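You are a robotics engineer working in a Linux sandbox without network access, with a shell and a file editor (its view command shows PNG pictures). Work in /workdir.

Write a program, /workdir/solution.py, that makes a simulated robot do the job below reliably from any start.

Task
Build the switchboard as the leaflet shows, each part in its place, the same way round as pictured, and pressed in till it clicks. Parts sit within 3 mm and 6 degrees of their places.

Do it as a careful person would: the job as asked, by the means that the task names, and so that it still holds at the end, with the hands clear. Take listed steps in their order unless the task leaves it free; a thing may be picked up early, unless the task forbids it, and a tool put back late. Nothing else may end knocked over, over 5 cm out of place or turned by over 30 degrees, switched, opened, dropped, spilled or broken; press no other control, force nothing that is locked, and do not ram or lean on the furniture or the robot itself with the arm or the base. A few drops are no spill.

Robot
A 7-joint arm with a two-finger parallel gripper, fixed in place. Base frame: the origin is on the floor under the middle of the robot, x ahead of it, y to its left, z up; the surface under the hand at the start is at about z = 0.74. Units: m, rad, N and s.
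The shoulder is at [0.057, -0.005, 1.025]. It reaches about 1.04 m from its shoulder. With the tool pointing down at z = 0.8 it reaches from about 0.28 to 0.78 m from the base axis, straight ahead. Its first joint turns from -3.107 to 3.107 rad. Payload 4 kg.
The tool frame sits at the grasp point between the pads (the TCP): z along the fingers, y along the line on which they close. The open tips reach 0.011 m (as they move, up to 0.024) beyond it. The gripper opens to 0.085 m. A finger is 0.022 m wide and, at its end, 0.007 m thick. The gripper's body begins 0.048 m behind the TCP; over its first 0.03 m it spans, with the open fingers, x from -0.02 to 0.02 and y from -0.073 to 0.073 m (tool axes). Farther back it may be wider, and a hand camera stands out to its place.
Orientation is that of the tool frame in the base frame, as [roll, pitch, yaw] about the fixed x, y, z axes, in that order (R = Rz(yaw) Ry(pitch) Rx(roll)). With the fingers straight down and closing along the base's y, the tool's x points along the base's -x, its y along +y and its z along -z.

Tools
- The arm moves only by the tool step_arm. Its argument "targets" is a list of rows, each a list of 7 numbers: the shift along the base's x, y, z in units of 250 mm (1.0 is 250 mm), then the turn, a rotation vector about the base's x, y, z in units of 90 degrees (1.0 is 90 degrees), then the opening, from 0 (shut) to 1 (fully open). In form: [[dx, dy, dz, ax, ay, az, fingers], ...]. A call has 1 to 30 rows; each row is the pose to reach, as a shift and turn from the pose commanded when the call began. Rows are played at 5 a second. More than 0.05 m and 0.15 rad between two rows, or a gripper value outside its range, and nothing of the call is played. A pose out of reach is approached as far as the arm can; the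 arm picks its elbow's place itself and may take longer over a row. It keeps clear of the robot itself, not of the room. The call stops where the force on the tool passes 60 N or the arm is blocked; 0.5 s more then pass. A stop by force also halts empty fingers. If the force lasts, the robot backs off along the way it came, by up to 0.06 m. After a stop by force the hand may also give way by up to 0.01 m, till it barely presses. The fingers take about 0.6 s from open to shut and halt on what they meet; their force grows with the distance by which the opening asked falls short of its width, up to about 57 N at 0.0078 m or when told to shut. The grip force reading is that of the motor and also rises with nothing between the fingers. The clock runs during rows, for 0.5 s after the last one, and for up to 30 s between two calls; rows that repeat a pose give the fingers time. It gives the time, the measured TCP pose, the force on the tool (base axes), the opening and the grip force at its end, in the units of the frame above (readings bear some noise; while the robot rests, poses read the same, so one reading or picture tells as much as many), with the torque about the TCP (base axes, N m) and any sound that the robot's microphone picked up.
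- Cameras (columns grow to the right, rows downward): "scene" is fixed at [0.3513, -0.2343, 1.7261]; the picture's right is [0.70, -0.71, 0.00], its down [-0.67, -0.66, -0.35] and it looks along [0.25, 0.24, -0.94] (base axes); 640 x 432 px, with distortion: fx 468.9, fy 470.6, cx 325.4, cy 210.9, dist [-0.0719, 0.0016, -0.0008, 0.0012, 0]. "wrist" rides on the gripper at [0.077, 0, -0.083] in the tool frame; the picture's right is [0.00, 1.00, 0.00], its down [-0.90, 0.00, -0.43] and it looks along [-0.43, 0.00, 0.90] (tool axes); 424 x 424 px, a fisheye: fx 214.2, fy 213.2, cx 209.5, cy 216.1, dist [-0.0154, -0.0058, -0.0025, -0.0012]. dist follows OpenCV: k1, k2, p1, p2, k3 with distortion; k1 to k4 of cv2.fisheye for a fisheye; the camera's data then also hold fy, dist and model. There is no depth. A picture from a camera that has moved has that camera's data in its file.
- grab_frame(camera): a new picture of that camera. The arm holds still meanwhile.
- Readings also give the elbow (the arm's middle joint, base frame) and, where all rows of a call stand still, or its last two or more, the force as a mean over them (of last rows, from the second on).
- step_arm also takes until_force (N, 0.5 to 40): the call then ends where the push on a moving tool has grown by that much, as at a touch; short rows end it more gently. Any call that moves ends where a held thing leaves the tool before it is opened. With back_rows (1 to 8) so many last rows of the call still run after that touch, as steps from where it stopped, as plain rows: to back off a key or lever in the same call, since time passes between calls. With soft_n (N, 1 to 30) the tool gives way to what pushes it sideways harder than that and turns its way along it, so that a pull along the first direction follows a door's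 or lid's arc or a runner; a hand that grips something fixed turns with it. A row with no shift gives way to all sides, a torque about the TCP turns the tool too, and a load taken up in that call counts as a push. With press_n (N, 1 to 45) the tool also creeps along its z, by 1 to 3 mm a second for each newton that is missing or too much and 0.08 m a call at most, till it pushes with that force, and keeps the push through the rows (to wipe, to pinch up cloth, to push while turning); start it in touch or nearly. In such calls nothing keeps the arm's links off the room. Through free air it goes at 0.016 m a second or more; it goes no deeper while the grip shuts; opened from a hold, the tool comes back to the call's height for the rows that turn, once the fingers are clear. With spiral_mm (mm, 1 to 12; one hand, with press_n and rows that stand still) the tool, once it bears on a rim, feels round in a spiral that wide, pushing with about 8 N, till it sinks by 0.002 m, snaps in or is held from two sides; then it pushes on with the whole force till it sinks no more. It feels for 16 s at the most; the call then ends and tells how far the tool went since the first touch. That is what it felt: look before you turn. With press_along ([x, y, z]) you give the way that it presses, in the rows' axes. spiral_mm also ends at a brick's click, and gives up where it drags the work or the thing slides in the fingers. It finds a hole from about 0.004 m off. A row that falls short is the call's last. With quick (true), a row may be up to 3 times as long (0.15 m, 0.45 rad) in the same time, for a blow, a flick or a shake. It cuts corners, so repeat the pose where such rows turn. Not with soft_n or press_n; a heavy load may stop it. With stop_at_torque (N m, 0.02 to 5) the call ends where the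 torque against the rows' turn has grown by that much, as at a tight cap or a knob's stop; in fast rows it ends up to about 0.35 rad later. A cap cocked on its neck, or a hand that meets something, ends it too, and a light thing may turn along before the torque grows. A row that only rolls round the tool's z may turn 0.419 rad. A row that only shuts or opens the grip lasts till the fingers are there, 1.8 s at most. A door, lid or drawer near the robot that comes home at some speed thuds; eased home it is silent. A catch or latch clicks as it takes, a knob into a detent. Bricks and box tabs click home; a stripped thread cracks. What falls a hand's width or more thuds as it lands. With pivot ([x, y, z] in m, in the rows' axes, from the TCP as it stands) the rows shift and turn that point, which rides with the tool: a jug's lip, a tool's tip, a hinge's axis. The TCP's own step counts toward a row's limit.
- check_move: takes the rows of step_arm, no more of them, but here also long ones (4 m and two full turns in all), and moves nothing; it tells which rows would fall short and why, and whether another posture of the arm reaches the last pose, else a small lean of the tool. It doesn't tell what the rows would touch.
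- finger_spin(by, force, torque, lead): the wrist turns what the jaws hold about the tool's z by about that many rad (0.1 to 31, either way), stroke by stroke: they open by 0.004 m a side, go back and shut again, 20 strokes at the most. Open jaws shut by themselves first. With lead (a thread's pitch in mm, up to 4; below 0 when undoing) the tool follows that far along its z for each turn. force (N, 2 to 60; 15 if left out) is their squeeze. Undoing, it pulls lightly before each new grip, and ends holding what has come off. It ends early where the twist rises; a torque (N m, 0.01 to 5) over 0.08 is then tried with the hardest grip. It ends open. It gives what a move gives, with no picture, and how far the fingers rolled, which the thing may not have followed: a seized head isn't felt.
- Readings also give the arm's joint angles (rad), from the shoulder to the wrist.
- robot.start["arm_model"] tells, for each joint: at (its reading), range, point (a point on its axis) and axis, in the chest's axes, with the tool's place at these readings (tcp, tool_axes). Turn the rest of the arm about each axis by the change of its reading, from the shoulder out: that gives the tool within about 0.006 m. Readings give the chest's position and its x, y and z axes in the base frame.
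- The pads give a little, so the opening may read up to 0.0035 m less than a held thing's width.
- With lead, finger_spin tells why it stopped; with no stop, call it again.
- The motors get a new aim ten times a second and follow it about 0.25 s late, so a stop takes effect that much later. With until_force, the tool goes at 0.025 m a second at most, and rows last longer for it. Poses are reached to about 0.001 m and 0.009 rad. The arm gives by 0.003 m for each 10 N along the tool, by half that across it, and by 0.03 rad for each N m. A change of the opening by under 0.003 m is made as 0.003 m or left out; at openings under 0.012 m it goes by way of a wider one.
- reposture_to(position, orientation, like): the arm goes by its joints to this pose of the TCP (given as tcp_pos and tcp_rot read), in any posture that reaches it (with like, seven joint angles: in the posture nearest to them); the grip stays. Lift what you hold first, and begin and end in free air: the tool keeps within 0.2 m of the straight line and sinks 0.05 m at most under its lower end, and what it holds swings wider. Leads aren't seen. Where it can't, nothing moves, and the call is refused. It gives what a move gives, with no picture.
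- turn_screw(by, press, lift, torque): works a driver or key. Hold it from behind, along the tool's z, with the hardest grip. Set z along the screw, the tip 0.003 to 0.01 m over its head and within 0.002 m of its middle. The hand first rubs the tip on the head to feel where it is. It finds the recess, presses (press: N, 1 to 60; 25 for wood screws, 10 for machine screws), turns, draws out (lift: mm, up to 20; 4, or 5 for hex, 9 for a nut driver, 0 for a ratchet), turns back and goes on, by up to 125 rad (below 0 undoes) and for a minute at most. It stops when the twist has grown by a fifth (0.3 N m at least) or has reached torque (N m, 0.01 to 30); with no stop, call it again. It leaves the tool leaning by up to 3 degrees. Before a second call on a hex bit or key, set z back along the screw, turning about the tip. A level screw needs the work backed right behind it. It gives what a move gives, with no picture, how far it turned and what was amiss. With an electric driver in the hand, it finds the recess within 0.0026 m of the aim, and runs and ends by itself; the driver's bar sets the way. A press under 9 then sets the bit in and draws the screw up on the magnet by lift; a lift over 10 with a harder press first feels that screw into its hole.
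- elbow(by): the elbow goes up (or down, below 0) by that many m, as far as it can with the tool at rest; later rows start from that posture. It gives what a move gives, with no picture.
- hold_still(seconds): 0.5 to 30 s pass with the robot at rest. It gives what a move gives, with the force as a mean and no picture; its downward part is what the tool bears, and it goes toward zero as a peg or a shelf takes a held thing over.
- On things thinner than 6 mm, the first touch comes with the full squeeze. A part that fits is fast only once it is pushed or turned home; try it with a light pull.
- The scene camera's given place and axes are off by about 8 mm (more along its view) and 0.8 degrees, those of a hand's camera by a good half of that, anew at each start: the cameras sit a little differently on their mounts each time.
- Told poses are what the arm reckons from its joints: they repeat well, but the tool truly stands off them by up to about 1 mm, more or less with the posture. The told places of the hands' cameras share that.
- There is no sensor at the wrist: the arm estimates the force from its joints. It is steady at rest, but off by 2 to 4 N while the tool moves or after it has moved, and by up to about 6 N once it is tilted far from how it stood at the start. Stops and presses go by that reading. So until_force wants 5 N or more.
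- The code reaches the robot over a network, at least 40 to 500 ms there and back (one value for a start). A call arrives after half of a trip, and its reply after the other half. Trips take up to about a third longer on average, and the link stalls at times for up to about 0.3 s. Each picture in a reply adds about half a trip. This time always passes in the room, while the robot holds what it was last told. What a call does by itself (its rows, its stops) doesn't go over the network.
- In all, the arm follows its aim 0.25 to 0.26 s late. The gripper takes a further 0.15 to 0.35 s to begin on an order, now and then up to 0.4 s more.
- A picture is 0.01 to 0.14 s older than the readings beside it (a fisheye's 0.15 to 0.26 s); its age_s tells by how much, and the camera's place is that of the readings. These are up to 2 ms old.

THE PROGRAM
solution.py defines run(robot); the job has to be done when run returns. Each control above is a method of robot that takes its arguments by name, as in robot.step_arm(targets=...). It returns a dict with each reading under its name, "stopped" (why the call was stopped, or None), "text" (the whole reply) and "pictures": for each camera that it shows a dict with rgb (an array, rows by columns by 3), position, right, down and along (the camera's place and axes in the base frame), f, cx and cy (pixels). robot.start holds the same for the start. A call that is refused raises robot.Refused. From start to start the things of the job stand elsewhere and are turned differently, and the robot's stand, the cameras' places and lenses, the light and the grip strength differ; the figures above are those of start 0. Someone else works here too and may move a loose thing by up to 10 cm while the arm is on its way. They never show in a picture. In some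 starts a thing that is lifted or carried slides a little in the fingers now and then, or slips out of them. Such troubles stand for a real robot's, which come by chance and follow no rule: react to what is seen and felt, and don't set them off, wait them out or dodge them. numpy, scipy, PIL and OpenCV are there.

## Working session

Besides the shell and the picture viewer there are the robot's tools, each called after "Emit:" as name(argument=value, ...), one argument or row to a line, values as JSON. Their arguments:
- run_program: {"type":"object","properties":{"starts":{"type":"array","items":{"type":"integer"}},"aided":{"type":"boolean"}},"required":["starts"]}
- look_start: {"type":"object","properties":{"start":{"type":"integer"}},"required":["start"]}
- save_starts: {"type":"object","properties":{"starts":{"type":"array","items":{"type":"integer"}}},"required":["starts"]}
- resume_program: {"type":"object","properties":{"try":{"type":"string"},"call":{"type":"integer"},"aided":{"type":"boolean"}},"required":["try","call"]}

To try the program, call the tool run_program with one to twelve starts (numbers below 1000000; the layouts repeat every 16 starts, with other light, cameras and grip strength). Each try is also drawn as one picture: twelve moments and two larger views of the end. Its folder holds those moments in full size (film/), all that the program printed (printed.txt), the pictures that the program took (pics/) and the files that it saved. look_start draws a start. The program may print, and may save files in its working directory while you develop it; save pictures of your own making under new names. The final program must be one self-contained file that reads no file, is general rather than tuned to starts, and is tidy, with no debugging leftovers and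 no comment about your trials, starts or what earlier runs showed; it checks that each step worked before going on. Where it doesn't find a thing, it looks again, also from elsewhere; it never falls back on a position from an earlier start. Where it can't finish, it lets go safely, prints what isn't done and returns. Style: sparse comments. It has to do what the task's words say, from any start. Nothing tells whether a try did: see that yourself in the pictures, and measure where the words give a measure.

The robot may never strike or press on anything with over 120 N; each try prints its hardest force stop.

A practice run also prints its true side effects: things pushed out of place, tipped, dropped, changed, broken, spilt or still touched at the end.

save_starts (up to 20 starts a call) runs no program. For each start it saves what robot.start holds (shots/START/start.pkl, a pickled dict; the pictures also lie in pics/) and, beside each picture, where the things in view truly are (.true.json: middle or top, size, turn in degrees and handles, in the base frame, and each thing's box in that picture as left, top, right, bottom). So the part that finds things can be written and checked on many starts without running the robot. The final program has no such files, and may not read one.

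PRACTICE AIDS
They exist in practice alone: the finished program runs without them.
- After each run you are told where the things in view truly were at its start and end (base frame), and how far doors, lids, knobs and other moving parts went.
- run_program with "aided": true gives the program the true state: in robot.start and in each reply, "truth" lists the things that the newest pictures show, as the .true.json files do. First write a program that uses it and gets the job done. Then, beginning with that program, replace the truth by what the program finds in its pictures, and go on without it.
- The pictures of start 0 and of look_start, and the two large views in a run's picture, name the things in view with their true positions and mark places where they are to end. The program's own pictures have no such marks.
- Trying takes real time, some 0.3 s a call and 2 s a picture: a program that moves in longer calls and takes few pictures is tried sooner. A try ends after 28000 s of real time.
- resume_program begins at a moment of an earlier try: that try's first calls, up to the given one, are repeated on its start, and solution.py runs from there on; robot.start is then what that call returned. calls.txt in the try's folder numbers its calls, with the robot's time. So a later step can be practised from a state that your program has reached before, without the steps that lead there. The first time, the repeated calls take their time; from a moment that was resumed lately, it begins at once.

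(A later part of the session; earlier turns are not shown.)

```bash
cd /workdir; cat src/d_vision.py src/e_room.py
```

```text
# ---------------------------------------------------------------- seeing

def twists(rows):
    """Poses from rows of a shift and a rotation vector in degrees."""
    rows = np.atleast_2d(rows)
    frames = np.tile(np.eye(4), (len(rows), 1, 1))
    frames[:, :3, :3], frames[:, :3, 3] = turn(rows[:, 3:]), rows[:, :3]
    return frames


class View:
    """A picture of the hand camera, sorted by paint."""

    def __init__(self, picture, opening, mount):
        self.told = pose(np.array(picture['position']) * 1e3,
                         np.array([picture['right'], picture['down'], picture['along']]).T)
        self.focal = np.array([picture['f'], picture.get('fy', picture['f'])], np.float32)
        self.centre = np.array([picture['cx'], picture['cy']], np.float32)
        angles = np.linspace(0.01, 1.3, 40)
        stretch = angles * np.polyval([*picture['dist'][3::-1], 1], angles ** 2) / np.sin(angles)
        self.stretch = np.polyfit(np.cos(angles), stretch, 5).astype(np.float32)
        self.rgb, self.opening = picture['rgb'], opening
        self.size = np.array(self.rgb.shape[1::-1])
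        self.mount(mount)
        self.sort_paints()

    def mount(self, mount):
        """Takes over the camera's place on the hand, and masks the fingers."""
        self.frame = self.told @ mount.error
        self.back = inverse(self.frame)
        lit = np.zeros(self.size[::-1], np.uint8)
        cv2.circle(lit, np.round(self.centre).astype(int), int(self.focal[0] * 1.05), 1, -1)
        from_tool = inverse(mount.told @ mount.error)
        for box in finger_boxes(self.opening):
            outline = np.round(self.pixels(apply(from_tool, box_skin(*box, 12)))).astype(np.int32)
            cv2.fillConvexPoly(lit, cv2.convexHull(outline), 0)
        self.seen = cv2.erode(lit, disc(mount.doubt), borderValue=0) > 0

    def colours(self):
        """Brightness, coolness and tint of each pixel, relative to the table's wood around it."""
        logs = np.log(cv2.GaussianBlur(self.rgb.astype(np.float32), (0, 0), 0.7) + 8)
        colours = logs @ np.array([[1 / 3, -1, 1], [1 / 3, 0, -2], [1 / 3, 1, 1]], np.float32)
        wooden = self.seen & (np.abs(colours[..., 1] + 0.6) < 0.3) & (np.abs(colours[..., 2]) < 0.2)
        colours -= np.median(colours[wooden if wooden.sum() > 1000 else self.seen][::5], 0)
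        wooden = np.float32(self.seen & (np.abs(colours[..., 1]) < 0.25) & (np.abs(colours[..., 2]) < 0.08))
        light, share = (cv2.GaussianBlur(layer, (0, 0), 20) for layer in (colours[..., 0] * wooden, wooden))
        colours[..., 0] -= 0.9 * light / (share + 0.03)
        return colours

    def sort_paints(self):
        """Keeps eight times the log-likelihood of each paint, lit and shaded, at each pixel."""
        def likeness(mean, widths):
            distance = sum(((plane - m) / w) ** 2 for plane, m, w in zip(planes, mean, widths))
            return np.maximum(-36 * np.log1p(distance / 6) - 8 * np.log(np.prod(widths)), -70).astype(np.int8)

        planes = np.moveaxis(self.colours(), 2, 0).copy()
        self.likeness = np.array([[likeness(lit, spread), likeness(shaded, [1.6 * width for width in spread])]
                                  for lit, shaded, spread in PAINTS.values()])
        for paint, mean in GLARES.items():
            lit = self.likeness[PAINT[paint], 0]
            np.maximum(lit, likeness(mean, (0.25, 0.15, 0.1)), out=lit)
        self.explain([])

    def shows(self, paint):
        return self.likeness[PAINT[paint]].max(0)

    def explain(self, things):
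        """Sets how likely each pixel is without the thing that is looked for, and below which height it is hidden."""
        faces = []
        for thing in things:
            model = thing.model
            outlines, normals = apply(thing.frame, model.outlines), model.face_normals @ thing.frame[:3, :3].T
            points = apply(self.back, outlines)
            front = (((self.frame[:3, 3] - outlines[:, 0]) * normals).sum(1) > 0) & (points[..., 2].max(1) > 0)
            faces += zip(outlines[front, :, 2], (2 * model.face_paints + (normals[:, 2] < 0.5))[front].tolist(),
                         np.round(self.pixels(points[front])).astype(np.int32))
        labels, self.covered = np.zeros(self.seen.shape, np.uint8), np.zeros(self.seen.shape, np.float32)
        for heights, label, outline in sorted(faces, key=lambda face: face[0].mean()):
            cv2.fillPoly(labels, [outline], label)
            cv2.fillPoly(self.covered, [outline], heights.min() - 4)
        self.usual = np.maximum(np.maximum(self.shows('wood'), self.shows('birch') - 12), self.shows('any') - 8)
        for label in {face[1] for face in faces}:
            area = cv2.dilate(np.uint8(labels == label), disc(2)) > 0
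            np.maximum(self.usual, self.likeness[label // 2, label % 2], out=self.usual, where=area)

    def project(self, x, y, z):
        """Columns and rows at which points of the camera's frame appear, and one over their distances."""
        nearness = 1 / np.sqrt(x * x + y * y + z * z)
        cosine = z * nearness
        scale = self.stretch[0] * cosine
        for factor in self.stretch[1:-1]:
            scale += factor
            scale *= cosine
        scale = (scale + self.stretch[-1]) * nearness
        return x * scale * self.focal[0] + self.centre[0], y * scale * self.focal[1] + self.centre[1], nearness

    def pixels(self, points):
        return np.stack(self.project(*np.moveaxis(points, -1, 0))[:2], -1)

    def cells(self, points):
        columns, rows, _ = self.project(*np.moveaxis(points, -1, 0))
        return self.cell(rows, 1), self.cell(columns, 0)

    def cell(self, coordinates, axis):
        return np.clip(coordinates + 0.5, 0, float(self.size[axis] - 1)).astype(np.int32)

    def evidence(self, model, placed):
        """How well the model explains its pixels at each of these poses, and how many they are."""
        placed = placed.astype(np.float32)
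        eyes = -np.einsum('hab,ha->hb', placed[:, :3, :3], placed[:, :3, 3])
        areas = np.maximum(eyes @ model.normals.T - model.depths, 0) * model.exposed[((eyes - model.middle) @ DIRECTIONS.T).argmax(1)]
        used = np.nonzero(areas.any(0))[0]
        points = model.points[used].T
        columns, rows, nearness = self.project(*(placed[:, k, :3] @ points + placed[:, k, 3:] for k in range(3)))
        cells = self.cell(rows, 1) * int(self.size[0]) + self.cell(columns, 0)
        upward = self.frame[2].astype(np.float32) @ placed
        visible = self.seen.take(cells) & (upward[:, :3] @ points + upward[:, 3:] > self.covered.take(cells))
        weights = areas[:, used] * visible * nearness * nearness * nearness * self.focal[0] ** 2
        shaded = upward[:, :3] @ model.normals[used].T < 0.5
        odds = self.likeness.take((2 * model.paints[used] + shaded) * self.seen.size + cells) - self.usual.take(cells).astype(np.float32)
        return np.einsum('hn,hn->h', weights, np.clip(odds, -24, 24)) / 24, weights.sum(1)

    def match(self, model, placed, reach, others=()):
        """Pairs the model's visible edge points with the picture's edges near them."""
        eye = inverse(placed)[:3, 3]
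        points, along, first, second = model.edges.swapaxes(0, 1)
        front = [((eye - points) * normal).sum(1) > 0 for normal in (first, second)]
        keep = (front[0] ^ front[1]) | (front[0] & ((first * second).sum(1) < 0.5))
        keep &= self.seen[self.cells(apply(placed, points))]
        points, along = points[keep], along[keep]
        keep = ~model.hides(points, eye)
        for model_in_way, placed_in_way in others:
            within = inverse(placed_in_way)
            keep &= ~model_in_way.hides(apply(within @ placed, points), within[:3, 3])
        points, along = points[keep], along[keep]
        if not len(points):
            return points, np.zeros((0, 2)), np.zeros((0, 2)), np.zeros(0)
        pixels = self.pixels(apply(placed, points))
        along = self.pixels(apply(placed, points + 0.3 * along)) - pixels
        along /= np.linalg.norm(along, axis=1, keepdims=True) + 1e-9
        across = along[:, ::-1] * [1, -1]
        steps = np.arange(-reach - 1.5, reach + 1.6, 0.25)
        image = np.sqrt(self.rgb.astype(np.float32) + 4)
        probes = (pixels[:, None] + across[:, None] * steps[:, None]).astype(np.float32)
        profile = sum(cv2.remap(image, probes + np.float32(k * along[:, None]), None, cv2.INTER_CUBIC) for k in (-1.3, 0, 1.3))
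        slope = np.linalg.norm(ndimage.gaussian_filter1d(profile, 2.2, axis=1, order=1), axis=2) * 4 / 3
        before, middle, after = slope[:, :-2], slope[:, 1:-1], slope[:, 2:]
        offsets = steps[1:-1] + 0.125 * (before - after) / np.minimum(before - 2 * middle + after, -1e-6)
        merit = ((middle > before) & (middle >= after) & (np.abs(steps[1:-1]) <= reach)) \
            * np.minimum(middle, 1.2) * np.exp(-(steps[1:-1] / reach) ** 2)
        best = np.arange(len(points)), merit.argmax(1)
        weights = np.clip((middle[best] - 0.2) / 0.6, 0, 1) * (merit[best] > 0)
        return points, pixels + across * (offsets[best] * (weights > 0))[:, None], across, weights


def climb(score, start, steps, rounds=5):
    """Pattern search from several starting rows at once."""
    rows = np.array(start, float)
    moves = np.diag(steps)[np.nonzero(steps)[0]]
    moves = np.vstack([moves, -moves])
    best, scale = score(rows), np.ones(len(rows))
    for _ in range(10 * rounds):
        busy = np.nonzero(scale > 0.5 ** rounds)[0]
        if not len(busy):
            break
        trials = rows[busy, None] + moves * scale[busy, None, None]
        values = score(trials.reshape(-1, rows.shape[1])).reshape(len(busy), -1)
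        gains = np.maximum(values - best[busy, None], 0)
        joint = rows[busy] + (gains / (gains.max(1, keepdims=True) + 1e-9)) @ moves * scale[busy, None]
        trials, values = np.concatenate([trials, joint[:, None]], 1), np.c_[values, score(joint)]
        better = values.max(1) > best[busy]
        rows[busy[better]] = trials[np.arange(len(busy)), values.argmax(1)][better]
        best[busy[better]] = values.max(1)[better]
        scale[busy[~better]] /= 2
    return rows, best


def fit_edges(things, views, about, spread, reaches, others=()):
    """Moves things as one body about a frame till their edges meet those in the pictures.

    The spread is that of six motions of the body and, if given, of six of the camera. Returns both
    motions and the share of the edges that were met.
    """
    spread = np.r_[spread, np.zeros(12 - len(spread))]
    free = np.nonzero(spread)[0]
    stiffness = np.diag(1 / spread[free] ** 2)

    def motions(row):
        body, camera = twists(row.reshape(2, 6))
        return about @ body @ inverse(about), camera

    def placing(row):
        body, camera = motions(row)
        return [[inverse(camera) @ view.back @ body @ thing.frame for thing in things] for view in views]

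    def misses(row):
        return np.concatenate([((view.pixels(apply(placed, points)) - found) * across).sum(1)
                               for (view, points, found, across, _), placed in zip(pairs, chain(*placing(row)))])

    row = np.zeros(12)
    for reach in reaches:
        pairs = []
        for view, poses in zip(views, placing(row)):
            bodies = [(thing.model, placed) for thing, placed in zip(things, poses)]
            fixed = [(other.model, view.back @ other.frame) for other in others]
            pairs += [(view, *view.match(*body, reach, bodies[:i] + bodies[i + 1:] + fixed)) for i, body in enumerate(bodies)]
        weights = np.concatenate([pair[4] for pair in pairs])
        miss = misses(row)
        slope = np.array([misses(row + 0.01 * unit) - miss for unit in np.eye(12)[free]]).T / 0.01
        change = np.zeros(len(free))
        for _ in range(6):
            trust = weights / (1 + ((miss + slope @ change) / max(0.4, reach / 4)) ** 2)
            change = -np.linalg.solve(slope.T * trust @ slope + stiffness, slope.T * trust @ miss + stiffness @ row[free])
        row[free] += change
    return *motions(row), (weights * (np.abs(miss + slope @ change) < 0.8)).sum() / max(len(weights), 20)


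def evidence(model, views, frames):
    """The summed evidence of the views for each pose, and its mean per pixel."""
    total, area = np.sum([view.evidence(model, view.back @ frames) for view in views], 0)
    return total, total / np.maximum(area, 50)


def settle(model, views, frames, steps, rounds=4, axes=None):
    """Shifts and turns each pose about the model's middle to where the evidence is greatest."""
    middles = np.array([pose(spot(frame, model.middle), axes) for frame in frames])
    local = inverse(middles) @ frames

    def poses(rows):
        index = rows[:, 6].astype(int)
        return middles[index] @ twists(rows[:, :6]) @ local[index]

    def score(rows):
        return evidence(model, views, poses(rows))[0] - 1e6 * (np.linalg.norm(rows[:, :3], axis=1) > 3.5 * max(steps[:3]) + 2)

    rows, best = climb(score, np.c_[np.zeros((len(frames), 6)), np.arange(len(frames))], [*steps, 0], rounds)
    return poses(rows), best


class Mount:
    """Where the camera is told to sit on the hand, and how far off that is."""

    def __init__(self, picture, tcp):
        axes = np.array([picture['right'], picture['down'], picture['along']]).T
        self.told = inverse(tcp) @ pose(np.array(picture['position']) * 1e3, axes)
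        self.error = np.eye(4)
        self.doubt = 22

    def calibrate(self, box, views):
        """Finds the camera's error and the pose of the box from pictures all round it."""
        def score(rows):
            placed = box.frame @ twists(rows[:, 6:])
            return sum(view.evidence(box.model, inverse(twists(rows[:, :6])) @ view.back @ placed)[0] for view in views)

        def fit(error, frame, reaches):
            self.error = error
            for view in views:
                view.mount(self)
            body, camera, share = fit_edges([Thing('box', frame)], views, frame,
                                            [30, 30, 0.5, 0.05, 0.05, 5, 6, 6, 6, 0.6, 0.6, 0.6], reaches)
            return share, error @ camera, body @ frame

        camera, body = twists(climb(score, np.zeros((1, 12)), [4, 4, 4, 0, 0, 0, 4, 4, 0, 0, 0, 2], 3)[0].reshape(2, 6))
        best = fit(camera, box.frame @ body, (8, 6, 5, 4, 3, 2, 1.5))
        self.doubt = 4
        # The rim's inner and outer edges are easily mistaken for each other, so neighbouring fits are tried too.
        for _ in range(2):
            _, error, frame = best
            trials = [(error @ pose(shift), frame @ pose(offset)) for shift in (0 * X, 4 * X, -4 * X, 4 * Y, -4 * Y)
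                      for offset in (0 * X, 2 * X, -2 * X, 2 * Y, -2 * Y)]
            best = max((fit(*trial, (4, 3, 2, 1.5)) for trial in trials), key=lambda result: result[0])
            if best[0] > 0.85:
                break
        share, self.error, box.frame = fit(*best[1:], (2, 1.5, 1.5))
        if share < 0.5:
            raise Trouble('the box does not match its pictures')


# ---------------------------------------------------------------- the room

CELL = 2.0
ORIGIN = np.array([160.0, -600.0])
GROUND = grid(ORIGIN[0] + CELL * np.arange(450), ORIGIN[1] + CELL * np.arange(660), [TABLE])[:, :, 0].astype(np.float32)
CARD_SLOPE = 1.6
TALLEST = 170.0
UNSEEN, STRANGE = -1, 999


def map_cells(points):
    cells = np.clip((points[..., :2] - ORIGIN) / CELL + 0.5, 0, np.array(GROUND.shape[:2]) - 1).astype(np.int32)
    return cells[..., 0], cells[..., 1]


def fill_map(canvas, points, value):
    outline = np.round((points[:, 1::-1] - ORIGIN[::-1]) / CELL * 8).astype(np.int32)
    cv2.fillConvexPoly(canvas, cv2.convexHull(outline), float(value), shift=3)


def shadow(view, things=()):
    """For each spot of the table: the height down to which the ray to it is known to be free."""
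    wood = view.shows('wood') > np.maximum(view.shows('birch'), view.shows('any')) - 8
    marks = np.where(view.seen, np.where(cv2.medianBlur(np.uint8(wood), 3), 0, STRANGE), UNSEEN).astype(np.int16)
    marks = marks[view.cells(apply(view.back.astype(np.float32), GROUND))]
    known = np.zeros_like(marks)
    eye = view.frame[:3, 3]
    for thing in sorted(things, key=lambda thing: thing.top):
        points = apply(thing.frame, thing.model.vertices)
        fill_map(known, eye + (points - eye) * (eye[2] - TABLE) / (eye[2] - points[:, 2:]), thing.top - TABLE)
    return np.where(marks == STRANGE, np.where(known := cv2.dilate(known, disc(2)), known, STRANGE), marks).astype(np.int16)


def cross_section(view, marks, height, flags=0):
    """Marks on the table, moved up along the view's rays to this height."""
    eye = view.frame[:3, 3]
    scale = max(1 - height / (eye[2] - TABLE), 0.01)
    shift = (eye[1::-1] - ORIGIN[::-1]) / CELL * (1 - scale)
    return cv2.warpAffine(marks, np.c_[np.eye(2) * scale, shift], marks.shape[::-1],
                          flags=cv2.INTER_NEAREST | flags, borderValue=UNSEEN)


def votes(views, shadows, height):
    """How many views see through each spot at this height, and how many see something strange there."""
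    free, strange = np.zeros((2, *GROUND.shape[:2]), np.uint8)
    for view, marks in zip(views, shadows):
        layer = cross_section(view, marks, height)
        free += (layer >= 0) & (layer < height)
        strange += layer == STRANGE
    return free, strange


def span(flags, cells):
    """The first and the last coordinate of the longest run of flags."""
    runs, _ = ndimage.label(ndimage.median_filter(flags, 7))
    if not runs.any():
        raise Trouble('no table in view')
    return cells[runs == np.bincount(runs[runs > 0]).argmax()][[0, -1]]


class Room:
    """The heights of all that is no part of the job: walls, standing cards and other things."""

    def __init__(self, views):
        shadows = [shadow(view) for view in views]
        free, strange = votes(views, shadows, 1)
        wood = cv2.morphologyEx(np.uint8(free > strange), cv2.MORPH_OPEN, disc(3)) > 0
        xs, ys = GROUND[:, 0, 0], GROUND[0, :, 1]
        self.right, self.left = span(wood.sum(0) > 25, ys)
        self.front, self.back = span(wood.sum(1) > 8, xs)
        self.walls = (GROUND[..., 1] < self.right) | (GROUND[..., 0] > self.back + 20)
        self.cards = self.find_cards(views, shadows)
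        self.open = ~self.walls & (np.abs(GROUND[..., 0] - 590) < 360) & (cv2.dilate(self.cards, disc(3)) == 0)
        self.open &= (GROUND[..., 0] > self.front + 10) & (GROUND[..., 0] < self.back - 20)
        free, strange = votes(views, self.own_shadows(views, shadows), 85)
        self.low = (cv2.erode(np.uint8(self.open), disc(3)) > 0) & (2 * free >= strange)
        self.take(np.where(GROUND[..., 1] < self.right, 2000, TALLEST))

    def take(self, heights):
        self.heights = heights.astype(np.float32)
        self.around = cv2.dilate(self.heights, np.ones((61, 61), np.uint8)) + TABLE

    def avoid(self, place):
        self.take(np.maximum(self.heights, 40 * (np.linalg.norm(GROUND[..., :2] - place[:2], axis=2) < 45)))

    def own_shadows(self, views, shadows):
        """The shadows without those of the cards and the walls."""
        wide = cv2.dilate(self.cards, disc(3))
        for view, marks in zip(views, shadows):
            covered = [cross_section(view, wide, height, cv2.WARP_INVERSE_MAP) > height for height in range(10, 260, 10)]
            marks[(marks == STRANGE) & (~self.open | np.any(covered, 0))] = UNSEEN
        return shadows

    def measure(self, views, things):
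        shadows = self.own_shadows(views, [shadow(view, things) for view in views])
        heights = np.zeros_like(self.cards)
        solid = np.uint8(self.open)
        for height in range(4, int(TALLEST), 8):
            free, strange = votes(views, shadows, height)
            solid = cv2.morphologyEx(solid & (strange >= 2) & (strange > 3 * free), cv2.MORPH_OPEN, disc(1))
            heights[solid > 0] = height + 6
        # Thin or shiny things hardly show, so whatever is broad counts as tall.
        free, strange = votes(views, shadows, 4)
        broad = cv2.morphologyEx(np.uint8(self.open & (strange > np.maximum(free, 1))), cv2.MORPH_CLOSE, disc(7))
        heights[cv2.dilate(cv2.erode(broad, disc(8)), disc(6)) > 0] = TALLEST
        hidden = np.zeros_like(heights)
        for plate in (thing for thing in things if thing.kind in PLATES):
            fill_map(hidden, apply(plate.frame, plate.model.vertices), 10)
        self.take(np.where(self.walls, 2000, np.max([heights, hidden, self.cards], 0)))

    def find_cards(self, views, shadows):
        """Finds cards that lean back, as wide slopes that no view sees through."""
        steps = np.arange(2, 160, 4)
        hits = []
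        for height in steps:
            free, strange = votes(views, shadows, height)
            solid = (strange > 2 * free) | (free + strange == 0) & (height > 30)
            hits.append(np.roll(solid, -round(height / CARD_SLOPE / CELL), 0))
        foot = np.all(hits[:3], 0) & (np.mean(hits, 0) > 0.93) & (GROUND[..., 0] > self.back - 280) & ~self.walls
        xs = GROUND[:, 0, 0]
        start = ndimage.median_filter(np.where(foot.any(0), xs[foot.argmax(0)], 2000), 45)
        return np.clip((xs[:, None] - start) * CARD_SLOPE, 0, 280).astype(np.float32)
```

```bash
cd /workdir; cat src/f_search.py src/g_routes.py
```

```text
# ---------------------------------------------------------------- finding the parts

def surface(things):
    """The heights of these things over the table."""
    heights = np.zeros(GROUND.shape[:2], np.float32)
    solids = [apply(thing.frame, np.vstack([solid.lower, solid.upper])) for thing in things
              for solid in thing.model.solids if not solid.thin]
    for points in sorted(solids, key=lambda points: points[:, 2].max()):
        fill_map(heights, points, points[:, 2].max() - TABLE)
    return heights


def seeds(kinds, views, floor, area):
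    """Spots of the floor where paints of these kinds show and nothing known explains them."""
    paints = sorted({solid.paint for kind in kinds for solid in MODELS[kind].solids})
    points = (GROUND + np.multiply.outer(floor + 12, Z))[::2, ::2].astype(np.float32)
    hits, looks = np.zeros((2, *points.shape[:2]), np.float32)
    for view in views:
        cells = view.cells(apply(view.back.astype(np.float32), points))
        hits += (view.seen & (view.likeness[paints].max((0, 1)) > view.usual + 5))[cells]
        looks += view.seen[cells]
    size = 1.5 if kinds[0] in SMALL else 12.0
    share = ndimage.gaussian_filter(hits / np.maximum(looks, 1) * area[::2, ::2], size)
    peaks = (share == ndimage.maximum_filter(share, int(3 * size) + 1)) & (share > 0.25)
    return points[peaks][np.argsort(-share[peaks])] - 12 * Z


def in_sight(eye, point, screen):
    """Whether the heights of the screen leave the line of sight free."""
    ray = point + np.outer(np.arange(20, 300, 6), (eye - point) / np.linalg.norm(eye - point))
    ray = ray[ray[:, 2] < eye[2]]
    return (screen[map_cells(ray)] < ray[:, 2] - TABLE).all()


def best_views(views, point, screen, count=4):
    views = [view for view in views if view.seen[view.cells(spot(view.back, point))]
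             and in_sight(view.frame[:3, 3], point, screen)]
    return sorted(views, key=lambda view: np.linalg.norm(view.frame[:3, 3] - point))[:count]


def polish(thing, views, others=(), level=False):
    """Fits the thing to the pictures' edges and notes how well it then matches."""
    spread = [4, 4, 0.5, 0.7, 0.7, 6] if level else [4, 4, 3, 4, 4, 6]
    reaches = (4, 3, 2, 1.5) if thing.kind in SMALL else (8, 6, 4, 3, 2, 1.5)
    motion, _, share = fit_edges([thing], views, pose(thing.middle), spread, reaches, others)
    thing.frame = motion @ thing.frame
    thing.match = np.sqrt(share * max(evidence(thing.model, views, thing.frame[None])[1][0], 0.4 * share ** 2))
    return thing.match


def way_round(thing, views, others=()):
    """Turns the thing's pose to where its marks and its body fit best, earlier looks included."""
    angles = range(0, 360 // SYMMETRY.get(thing.kind, 1), 90 if thing.kind in WIDE else 180)
    if len(angles) == 1:
        return
    frames, merits = [thing.frame @ pose(axes=turn(Z, angle)) for angle in angles], []
    for frame in frames:
        motion, _, share = fit_edges([Thing(thing.kind, frame)], views, pose(thing.middle), [1] * 6, (2, 1.5), others)
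        mean = evidence(thing.model, views, (motion @ frame)[None])[1][0]
        merits.append(share + (0.3 if thing.kind == 'dimmer' else 1.0) * mean)
    merits[0] += thing.lead
    thing.frame = frames[np.argmax(merits)]
    thing.lead = np.clip(max(merits) - sorted(merits)[-2], 0.02, 0.15)


def leaning(thing, views, others):
    """The thing, or a tilted pose of it if it matches poorly and that one is clearly better."""
    if thing.match > 0.66 or thing.kind not in SMALL:
        return thing
    middle = pose(thing.model.middle)
    starts = [thing.frame @ middle @ pose(axes=turn(axis, 28)) @ inverse(middle) for axis in (X, -X, Y, -Y, 0 * Z)]
    frames, totals = settle(thing.model, views, np.array(starts), [4, 4, 3, 8, 8, 8], 3)
    choices = [Thing(thing.kind, frames[index], thing.lead) for index in np.argsort(-totals)[:2]]
    best = max(choices, key=lambda choice: polish(choice, views, others))
    return best if best.match > thing.match + 0.1 and apply(best.frame, best.model.vertices)[:, 2].min() > TABLE - 4 else thing


def guesses(kind, views, place):
    """The most likely resting poses at this place."""
    frames = np.array([resting(kind, turn(Z, yaw) @ axes, place) for axes in attitudes(kind) for yaw in range(0, 360, 15)])
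    totals = evidence(MODELS[kind], views, frames)[0].reshape(-1, 24)
    peaks = np.where(totals >= ndimage.maximum_filter1d(totals, 3, mode='wrap'), totals, -1e9).ravel()
    return totals.max(), frames[np.argsort(-peaks)[:8]]


def identify(kinds, views, place):
    """The kinds and poses that explain the pictures best around this place."""
    results = []
    starts = {kind: guesses(kind, views[:2], place) for kind in kinds}
    for kind in sorted(kinds, key=lambda kind: -starts[kind][0])[:4]:
        model, frames = MODELS[kind], starts[kind][1]
        steps = [6, 6, 0, 0, 0, 8] if kind in SMALL else [12, 12, 0, 0, 0, 8]
        frames, totals = settle(model, views[:2], frames, steps, 2)
        again = guesses(kind, views[:3], np.r_[spot(frames[totals.argmax()], model.middle)[:2], place[2]])[1]
        frames, totals = settle(model, views[:3], np.vstack([frames[np.argsort(-totals)[:2]], again[:5]]), steps, 2)
        results.append((totals.max(), kind, frames[np.argsort(-totals)[:2]]))
    for _, kind, frames in sorted(results, key=lambda result: -result[0])[:2]:
        steps = [2, 2, 0, 0, 0, 4] if place[2] < TABLE + 2 else [3, 3, 4, 4, 4, 4]
        frames, totals = settle(MODELS[kind], views, frames, steps, 3)
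        yield totals.max(), Thing(kind, frames[totals.argmax()])


def overlaps(thing, other):
    core = apply(inverse(other.frame) @ thing.frame, 0.8 * thing.model.points + 0.2 * thing.model.middle)
    return other.model.inside(core).any(1).mean() > 0.08


def discover(kinds, views, known, room, floor, area, hints=()):
    """New things of these kinds in the area or at the hinted poses, the best matches first."""
    for view in views:
        view.explain(known)
    screens = [thing for thing in known if thing.kind == 'box']
    screen = np.maximum(cv2.dilate(room.cards, disc(5)), surface(known))
    margin = cv2.dilate(np.uint8(area), disc(4))
    found = []
    for thing in (Thing(hint.kind, hint.frame, hint.lead) for hint in hints if hint.kind in kinds):
        near = best_views(views, np.r_[thing.middle[:2], thing.top], screen)
        fixed = [other for other in known if np.linalg.norm(other.middle - thing.middle) < 120]
        if near and polish(thing, near, fixed, come_to_rest(thing)) > 0.6:
            way_round(thing, near, fixed)
            found.append(thing)
    for place in seeds(kinds, views, floor, area)[:40 if kinds[0] in SMALL else 3]:
        near = best_views(views, place + 12 * Z, screen)
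        if near and all(np.linalg.norm((place - thing.middle)[:2]) > 20 for thing in found if thing.match > 0.6):
            choices = [(total * polish(thing, near, screens, place[2] < TABLE + 2), thing)
                       for total, thing in identify(kinds, near, place)]
            thing = max(choices, key=lambda choice: choice[0])[1]
            if thing.match > 0.35 and margin[map_cells(thing.middle)]:
                thing = leaning(thing, near, screens)
                way_round(thing, near, screens)
                found.append(thing)
    things = []
    for thing in sorted(found, key=lambda thing: -thing.match):
        rivals = things + [other for other in known if other.kind in SMALL and thing.kind in SMALL]
        if not any(overlaps(thing, other) or overlaps(other, thing) for other in rivals):
            things.append(thing)
    return things


def face_gland(box, views):
    """Turns the pose of the box so that its cable gland is where the leaflet shows it."""
    def merit(frame):
        gland = Thing('gland', frame)
        near = best_views(views, gland.middle, surface([box]))
        return evidence(gland.model, near, frame[None])[1][0] if near else -1

    box.frame = max(box.frame, box.frame @ pose(axes=turn(Z, 180)), key=merit)


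def come_to_rest(thing):
    """Makes the pose exact if the part lies on the bare table; tells whether it does."""
    axes = max(attitudes(thing.kind), key=lambda axes: axes[2] @ thing.frame[2, :3])
    if thing.kind not in SMALL or axes[2] @ thing.frame[2, :3] < 0.985:
        return False
    rest = resting(thing.kind, turn(Z, heading((thing.frame[:3, :3] @ axes.T)[:, 0])) @ axes, np.r_[thing.middle[:2], TABLE])
    level = abs(spot(rest, thing.model.middle)[2] - thing.middle[2]) < 3
    if level:
        thing.frame = rest
    return level


def refit(thing, view, others):
    """Corrects a part's pose from one close picture; tells whether the part is there."""
    level = come_to_rest(thing)
    moved = Thing(thing.kind, settle(thing.model, [view], thing.frame[None], [4, 4, 0, 0, 0, 5], 3)[0][0])
    choices = [Thing(thing.kind, thing.frame), moved]
    for choice in choices:
        polish(choice, [view], others, level)
    if max(choice.match for choice in choices) < 0.65 and level:
        for _, choice in identify([thing.kind], [view], np.r_[moved.middle[:2], TABLE]):
            polish(choice, [view], others, level)
            choices.append(choice)
    best = leaning(max(choices, key=lambda choice: choice.match), [view], others)
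    before, thing.match = thing.frame, best.match
    thing.frame = nearest_pose(thing.kind, best.frame, before, 90 if thing.kind in WIDE else 180)
    if gap(thing.frame, before)[1] > 30:
        thing.lead = 0.0
    if thing.frame[2, 2] > 0.5:
        way_round(thing, [view], others)
    thing.frame = nearest_pose(thing.kind, thing.frame, before)
    come_to_rest(thing)
    return best.match > 0.38


def refit_held(thing, view, tcp):
    """Corrects the pose of a part that may have slid or turned between the pads; tells whether it matches."""
    axes, choices = tcp[:3, :3], []
    # One picture hardly tells distance, so a part counts as slid straight down unless another pose is clearly better.
    for slack, swing, handicap in (0, 0, 0.0), (2, 0, 0.22), (2, 3 if thing.kind in SMALL else 1, 0.1):
        for frame in thing.frame, settle(thing.model, [view], thing.frame[None], [slack, 0, 2, 0, swing, 0], 3, axes)[0][0]:
            choice = Thing(thing.kind, frame)
            motion, _, share = fit_edges([choice], [view], pose(spot(tcp, [0, 0, 15]), axes),
                                         [0.3 + slack, 0.3, 3, 0.15, 0.15 + 2 * swing, 0.15], (6, 4, 3, 2, 1.5))
            choice.frame, choice.match = motion @ frame, share - handicap
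            if not swing or gap(choice.frame, thing.frame)[1] > 1.5 * swing:
                choices.append(choice)
    best = max(choices, key=lambda choice: choice.match)
    thing.frame, thing.match = best.frame, best.match
    way_round(thing, [view])
    return best.match > 0.3


# ---------------------------------------------------------------- getting about

def clearance(heights, poses, points):
    """How far the points stay over the heights at each pose of the tool."""
    world = apply(np.float32(poses), np.float32(points))
    return (world[..., 2] - heights[map_cells(world)]).min(1)


class Obstacles:
    def __init__(self, room, things, target=None):
        self.room = room
        self.heights = np.maximum(room.heights, surface(things))
        if target is not None:
            under = np.zeros_like(self.heights)
            fill_map(under, apply(target.frame, target.model.vertices), target.top - TABLE + 10)
            self.heights[self.heights < under] = 0
        self.close = cv2.dilate(self.heights, disc(1)) + TABLE
        self.wide = cv2.dilate(self.heights, disc(4)) + TABLE

    def elbow_room(self, height):
        """For each spot: how far it is to anything of this height, or to the table's edge."""
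        return cv2.distanceTransform(np.uint8((self.heights < height) & self.room.open), cv2.DIST_L2, 3) * CELL

    def room_for_hand(self, poses, opening):
        pads, rest = hand_points(round(opening))
        return (clearance(self.close, poses, pads) > 1.5) & (clearance(self.wide, poses, rest) > 4)

    def room_to_pass(self, poses, opening, load):
        """Whether the way is free, with wider margins away from its ends. A tight start has to ease quickly."""
        points = np.vstack([*hand_points(round(opening)), load])
        middle = np.linalg.norm(poses[:, None, :3, 3] - poses[[0, -1], :3, 3], axis=2).min(1) > 30
        for heights, margins in (self.close, 1), (self.wide, np.where(middle, 8, -np.inf)):
            gaps = clearance(heights, poses, points)
            if (gaps < np.minimum(margins, gaps[0] + 6 * np.arange(len(poses)))).any():
                return False
        return True

    def room_for_arm(self, kinematics, joints):
        points = kinematics.forward(joints)[1]
        links = np.concatenate([np.linspace(points[:, a], points[:, b], 7, axis=1) for a, b in ((1, 3), (3, 5))], 1)
        return ((links[..., 2] - self.room.around[map_cells(links)]).min(1) > 55) & (np.hypot(*points[:, 5, :2].T) > 270)


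def blend(start, goal, place, share, spin):
    (yaw, lean), last_lean = yaw_and_lean(start), yaw_and_lean(goal)[1]
    return pose(place, turn(Z, yaw + spin * share) @ turn(lean + (last_lean - lean) * share) @ DOWN)


class Pilot:
    """Finds ways for the hand through free air and takes them."""

    def __init__(self, arm):
        self.arm, self.kinematics = arm, arm.kinematics
        self.box = None

    def stretch(self, poses):
        """How far the wrist is from the shoulder."""
        return np.linalg.norm(poses[..., :3, 3] - WRIST_LENGTH * poses[..., :3, 2] - self.kinematics.points[1], axis=-1)

    def way_up(self, end, level, free):
        """A place at this level that is in reach and has a free way to the pose; or None."""
        rise = level - end[2, 3]
        for inwards, sideways in product((0, 0.25, 0.5, 1), (0, 0.4, -0.4)):
            top = shifted(end, turn(Z, heading(end[:2, 3])) @ [-inwards, sideways, 1] * rise)
            if rise < 1 or self.stretch(top) < max(728, self.stretch(end)) and free(np.array([end, *line(end, top, 18)])):
                return top[:3, 3]
        return None

    def ways(self, start, goal, loaded, free):
        """Lists of corners with their shares of the turn, the cheapest first. A load keeps off the box."""
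        first, last = start[:3, 3], goal[:3, 3]
        lowest = max(first[2], last[2])
        levels = {max(lowest, min(lowest + rise, 1060)) for rise in (0, 25, 50, 75, 100, 140, 200)}
        tops = {level: [self.way_up(end, level, free) for end in (start, goal)] for level in levels}
        detours = [[], [(460, (first[1] + last[1]) / 2)]]
        if loaded:
            near, far = (spot(self.box, [135, y, 0])[:2] for y in (-120, 120))
            detours += [[near], [far], [near, far], [far, near]]
        short = wrap(yaw_and_lean(goal)[0] - yaw_and_lean(start)[0])
        ways = []
        for (level, ends), detour in product(tops.items(), detours):
            if any(end is None for end in ends):
                continue
            places = np.array([first, ends[0], *[(*corner, level) for corner in detour], ends[1], last])
            lengths = np.linalg.norm(np.diff(places, axis=0), axis=1)
            cost = lengths.sum() + level
            if loaded:
                local = apply(inverse(self.box), np.linspace(places[:-1], places[1:], 20).reshape(-1, 3))
                cost += 5 * lengths @ (np.abs(local[:, :2]) < [110, 95]).all(1).reshape(20, -1).mean(0)
            along = np.r_[0, np.cumsum(lengths[1:-1] + 1)]
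            for spin in short, short - np.copysign(360, short):
                ways.append((cost + abs(spin), spin, places, np.r_[0, along / along[-1], 1]))
                for stop in range(1, len(places) - 1):
                    ways.append((cost + 1.5 * abs(spin) + 60, spin, np.insert(places, stop, places[stop], 0),
                                 np.float64(np.arange(len(places) + 1) > stop)))
        return [way[1:] for way in sorted(ways, key=lambda way: way[0])]

    def route(self, start, joints, goal, obstacles, load, then):
        def free(poses):
            return obstacles.room_to_pass(poses, self.arm.width if len(load) else self.arm.opening, load)

        hopeless = {}
        for spin, places, shares in self.ways(start, goal, len(load) > 0, free):
            if hopeless.get(spin, 0) > 12:
                continue
            stops = [blend(start, goal, place, share, spin) for place, share in zip(places, shares)]
            legs = [(a, b, spin * change) for a, b, change in zip(stops, stops[1:], np.diff(shares)) if not np.allclose(a, b)]
            legs = legs or [(start, goal, 0)]
            if free(np.array([start, *chain(*[line(a, b, 18, change) for a, b, change in legs])])):
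                rows = list(chain(*[[*line(a, b, 40, change), b] for a, b, change in legs]))
                postures = self.kinematics.follow(joints, rows + list(then))
                if postures is not None and obstacles.room_for_arm(self.kinematics, postures).all():
                    return rows
                hopeless[spin] = hopeless.get(spin, 0) + 1
        return None

    def travel(self, goal, obstacles, load=np.zeros((0, 3)), then=()):
        """Goes to the goal in a posture from which the arm can go on through the further poses."""
        arm = self.arm
        tidy = len(load) or abs(arm.joints[2]) < 1.0 or gap(arm.aim, goal)[0] < 100
        rows = self.route(arm.aim, arm.joints, goal, obstacles, load, then) if tidy else None
        if rows is None:
            place = 470, np.clip(goal[1, 3] / 2, obstacles.room.right + 330, 200), 1010
            hub = pose(place, tool_axes(np.clip((yaw_and_lean(goal)[0] - heading(goal[:2, 3])) % 360, 50, 310) + heading(place)))
            for swivel in 0.0, 0.5, -0.5, 1.0:
                joints, usable = self.kinematics.solve(hub[None], swivel)
                rows = self.route(hub, joints[0], goal, obstacles, load, then) if usable[0] else None
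                if rows is not None:
                    break
            upright = (pose(place, tool_axes(yaw)) for yaw in (yaw_and_lean(arm.aim)[0], 180))
            lift = rows and next(filter(None, (self.route(arm.aim, arm.joints, top, obstacles, load, ()) for top in upright)), None)
            if not lift:
                raise NoWay('no way there')
            arm.play(lift)
            arm.reposture(hub, joints[0])
        arm.play(rows)
        if gap(goal, arm.tcp)[0] > 1.6 or gap(goal, arm.tcp)[1] > 1:
            arm.move(goal)

    def effort(self, poses, obstacles):
        """How awkward each pose is for the arm; infinite where it is out of reach."""
        efforts = np.full(len(poses), np.inf)
        for swivel in 0.0, 0.5, -0.5:
            todo = np.nonzero(np.isinf(efforts))[0]
            if len(todo):
                joints, usable = self.kinematics.solve(poses[todo], swivel)
                usable &= obstacles.room_for_arm(self.kinematics, joints) & (np.abs(joints[:, [4, 6]]) < 2.85).all(1)
                strain = (4 * abs(swivel) + 6 * np.maximum(0.7 - joints[:, 3], 0) + 6 * np.maximum(0.5 - joints[:, 5], 0)
                          + 3 * np.maximum(np.abs(joints[:, [4, 6]]) - 2.2, 0).sum(1))
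                efforts[todo[usable]] = strain[usable]
        return efforts
```

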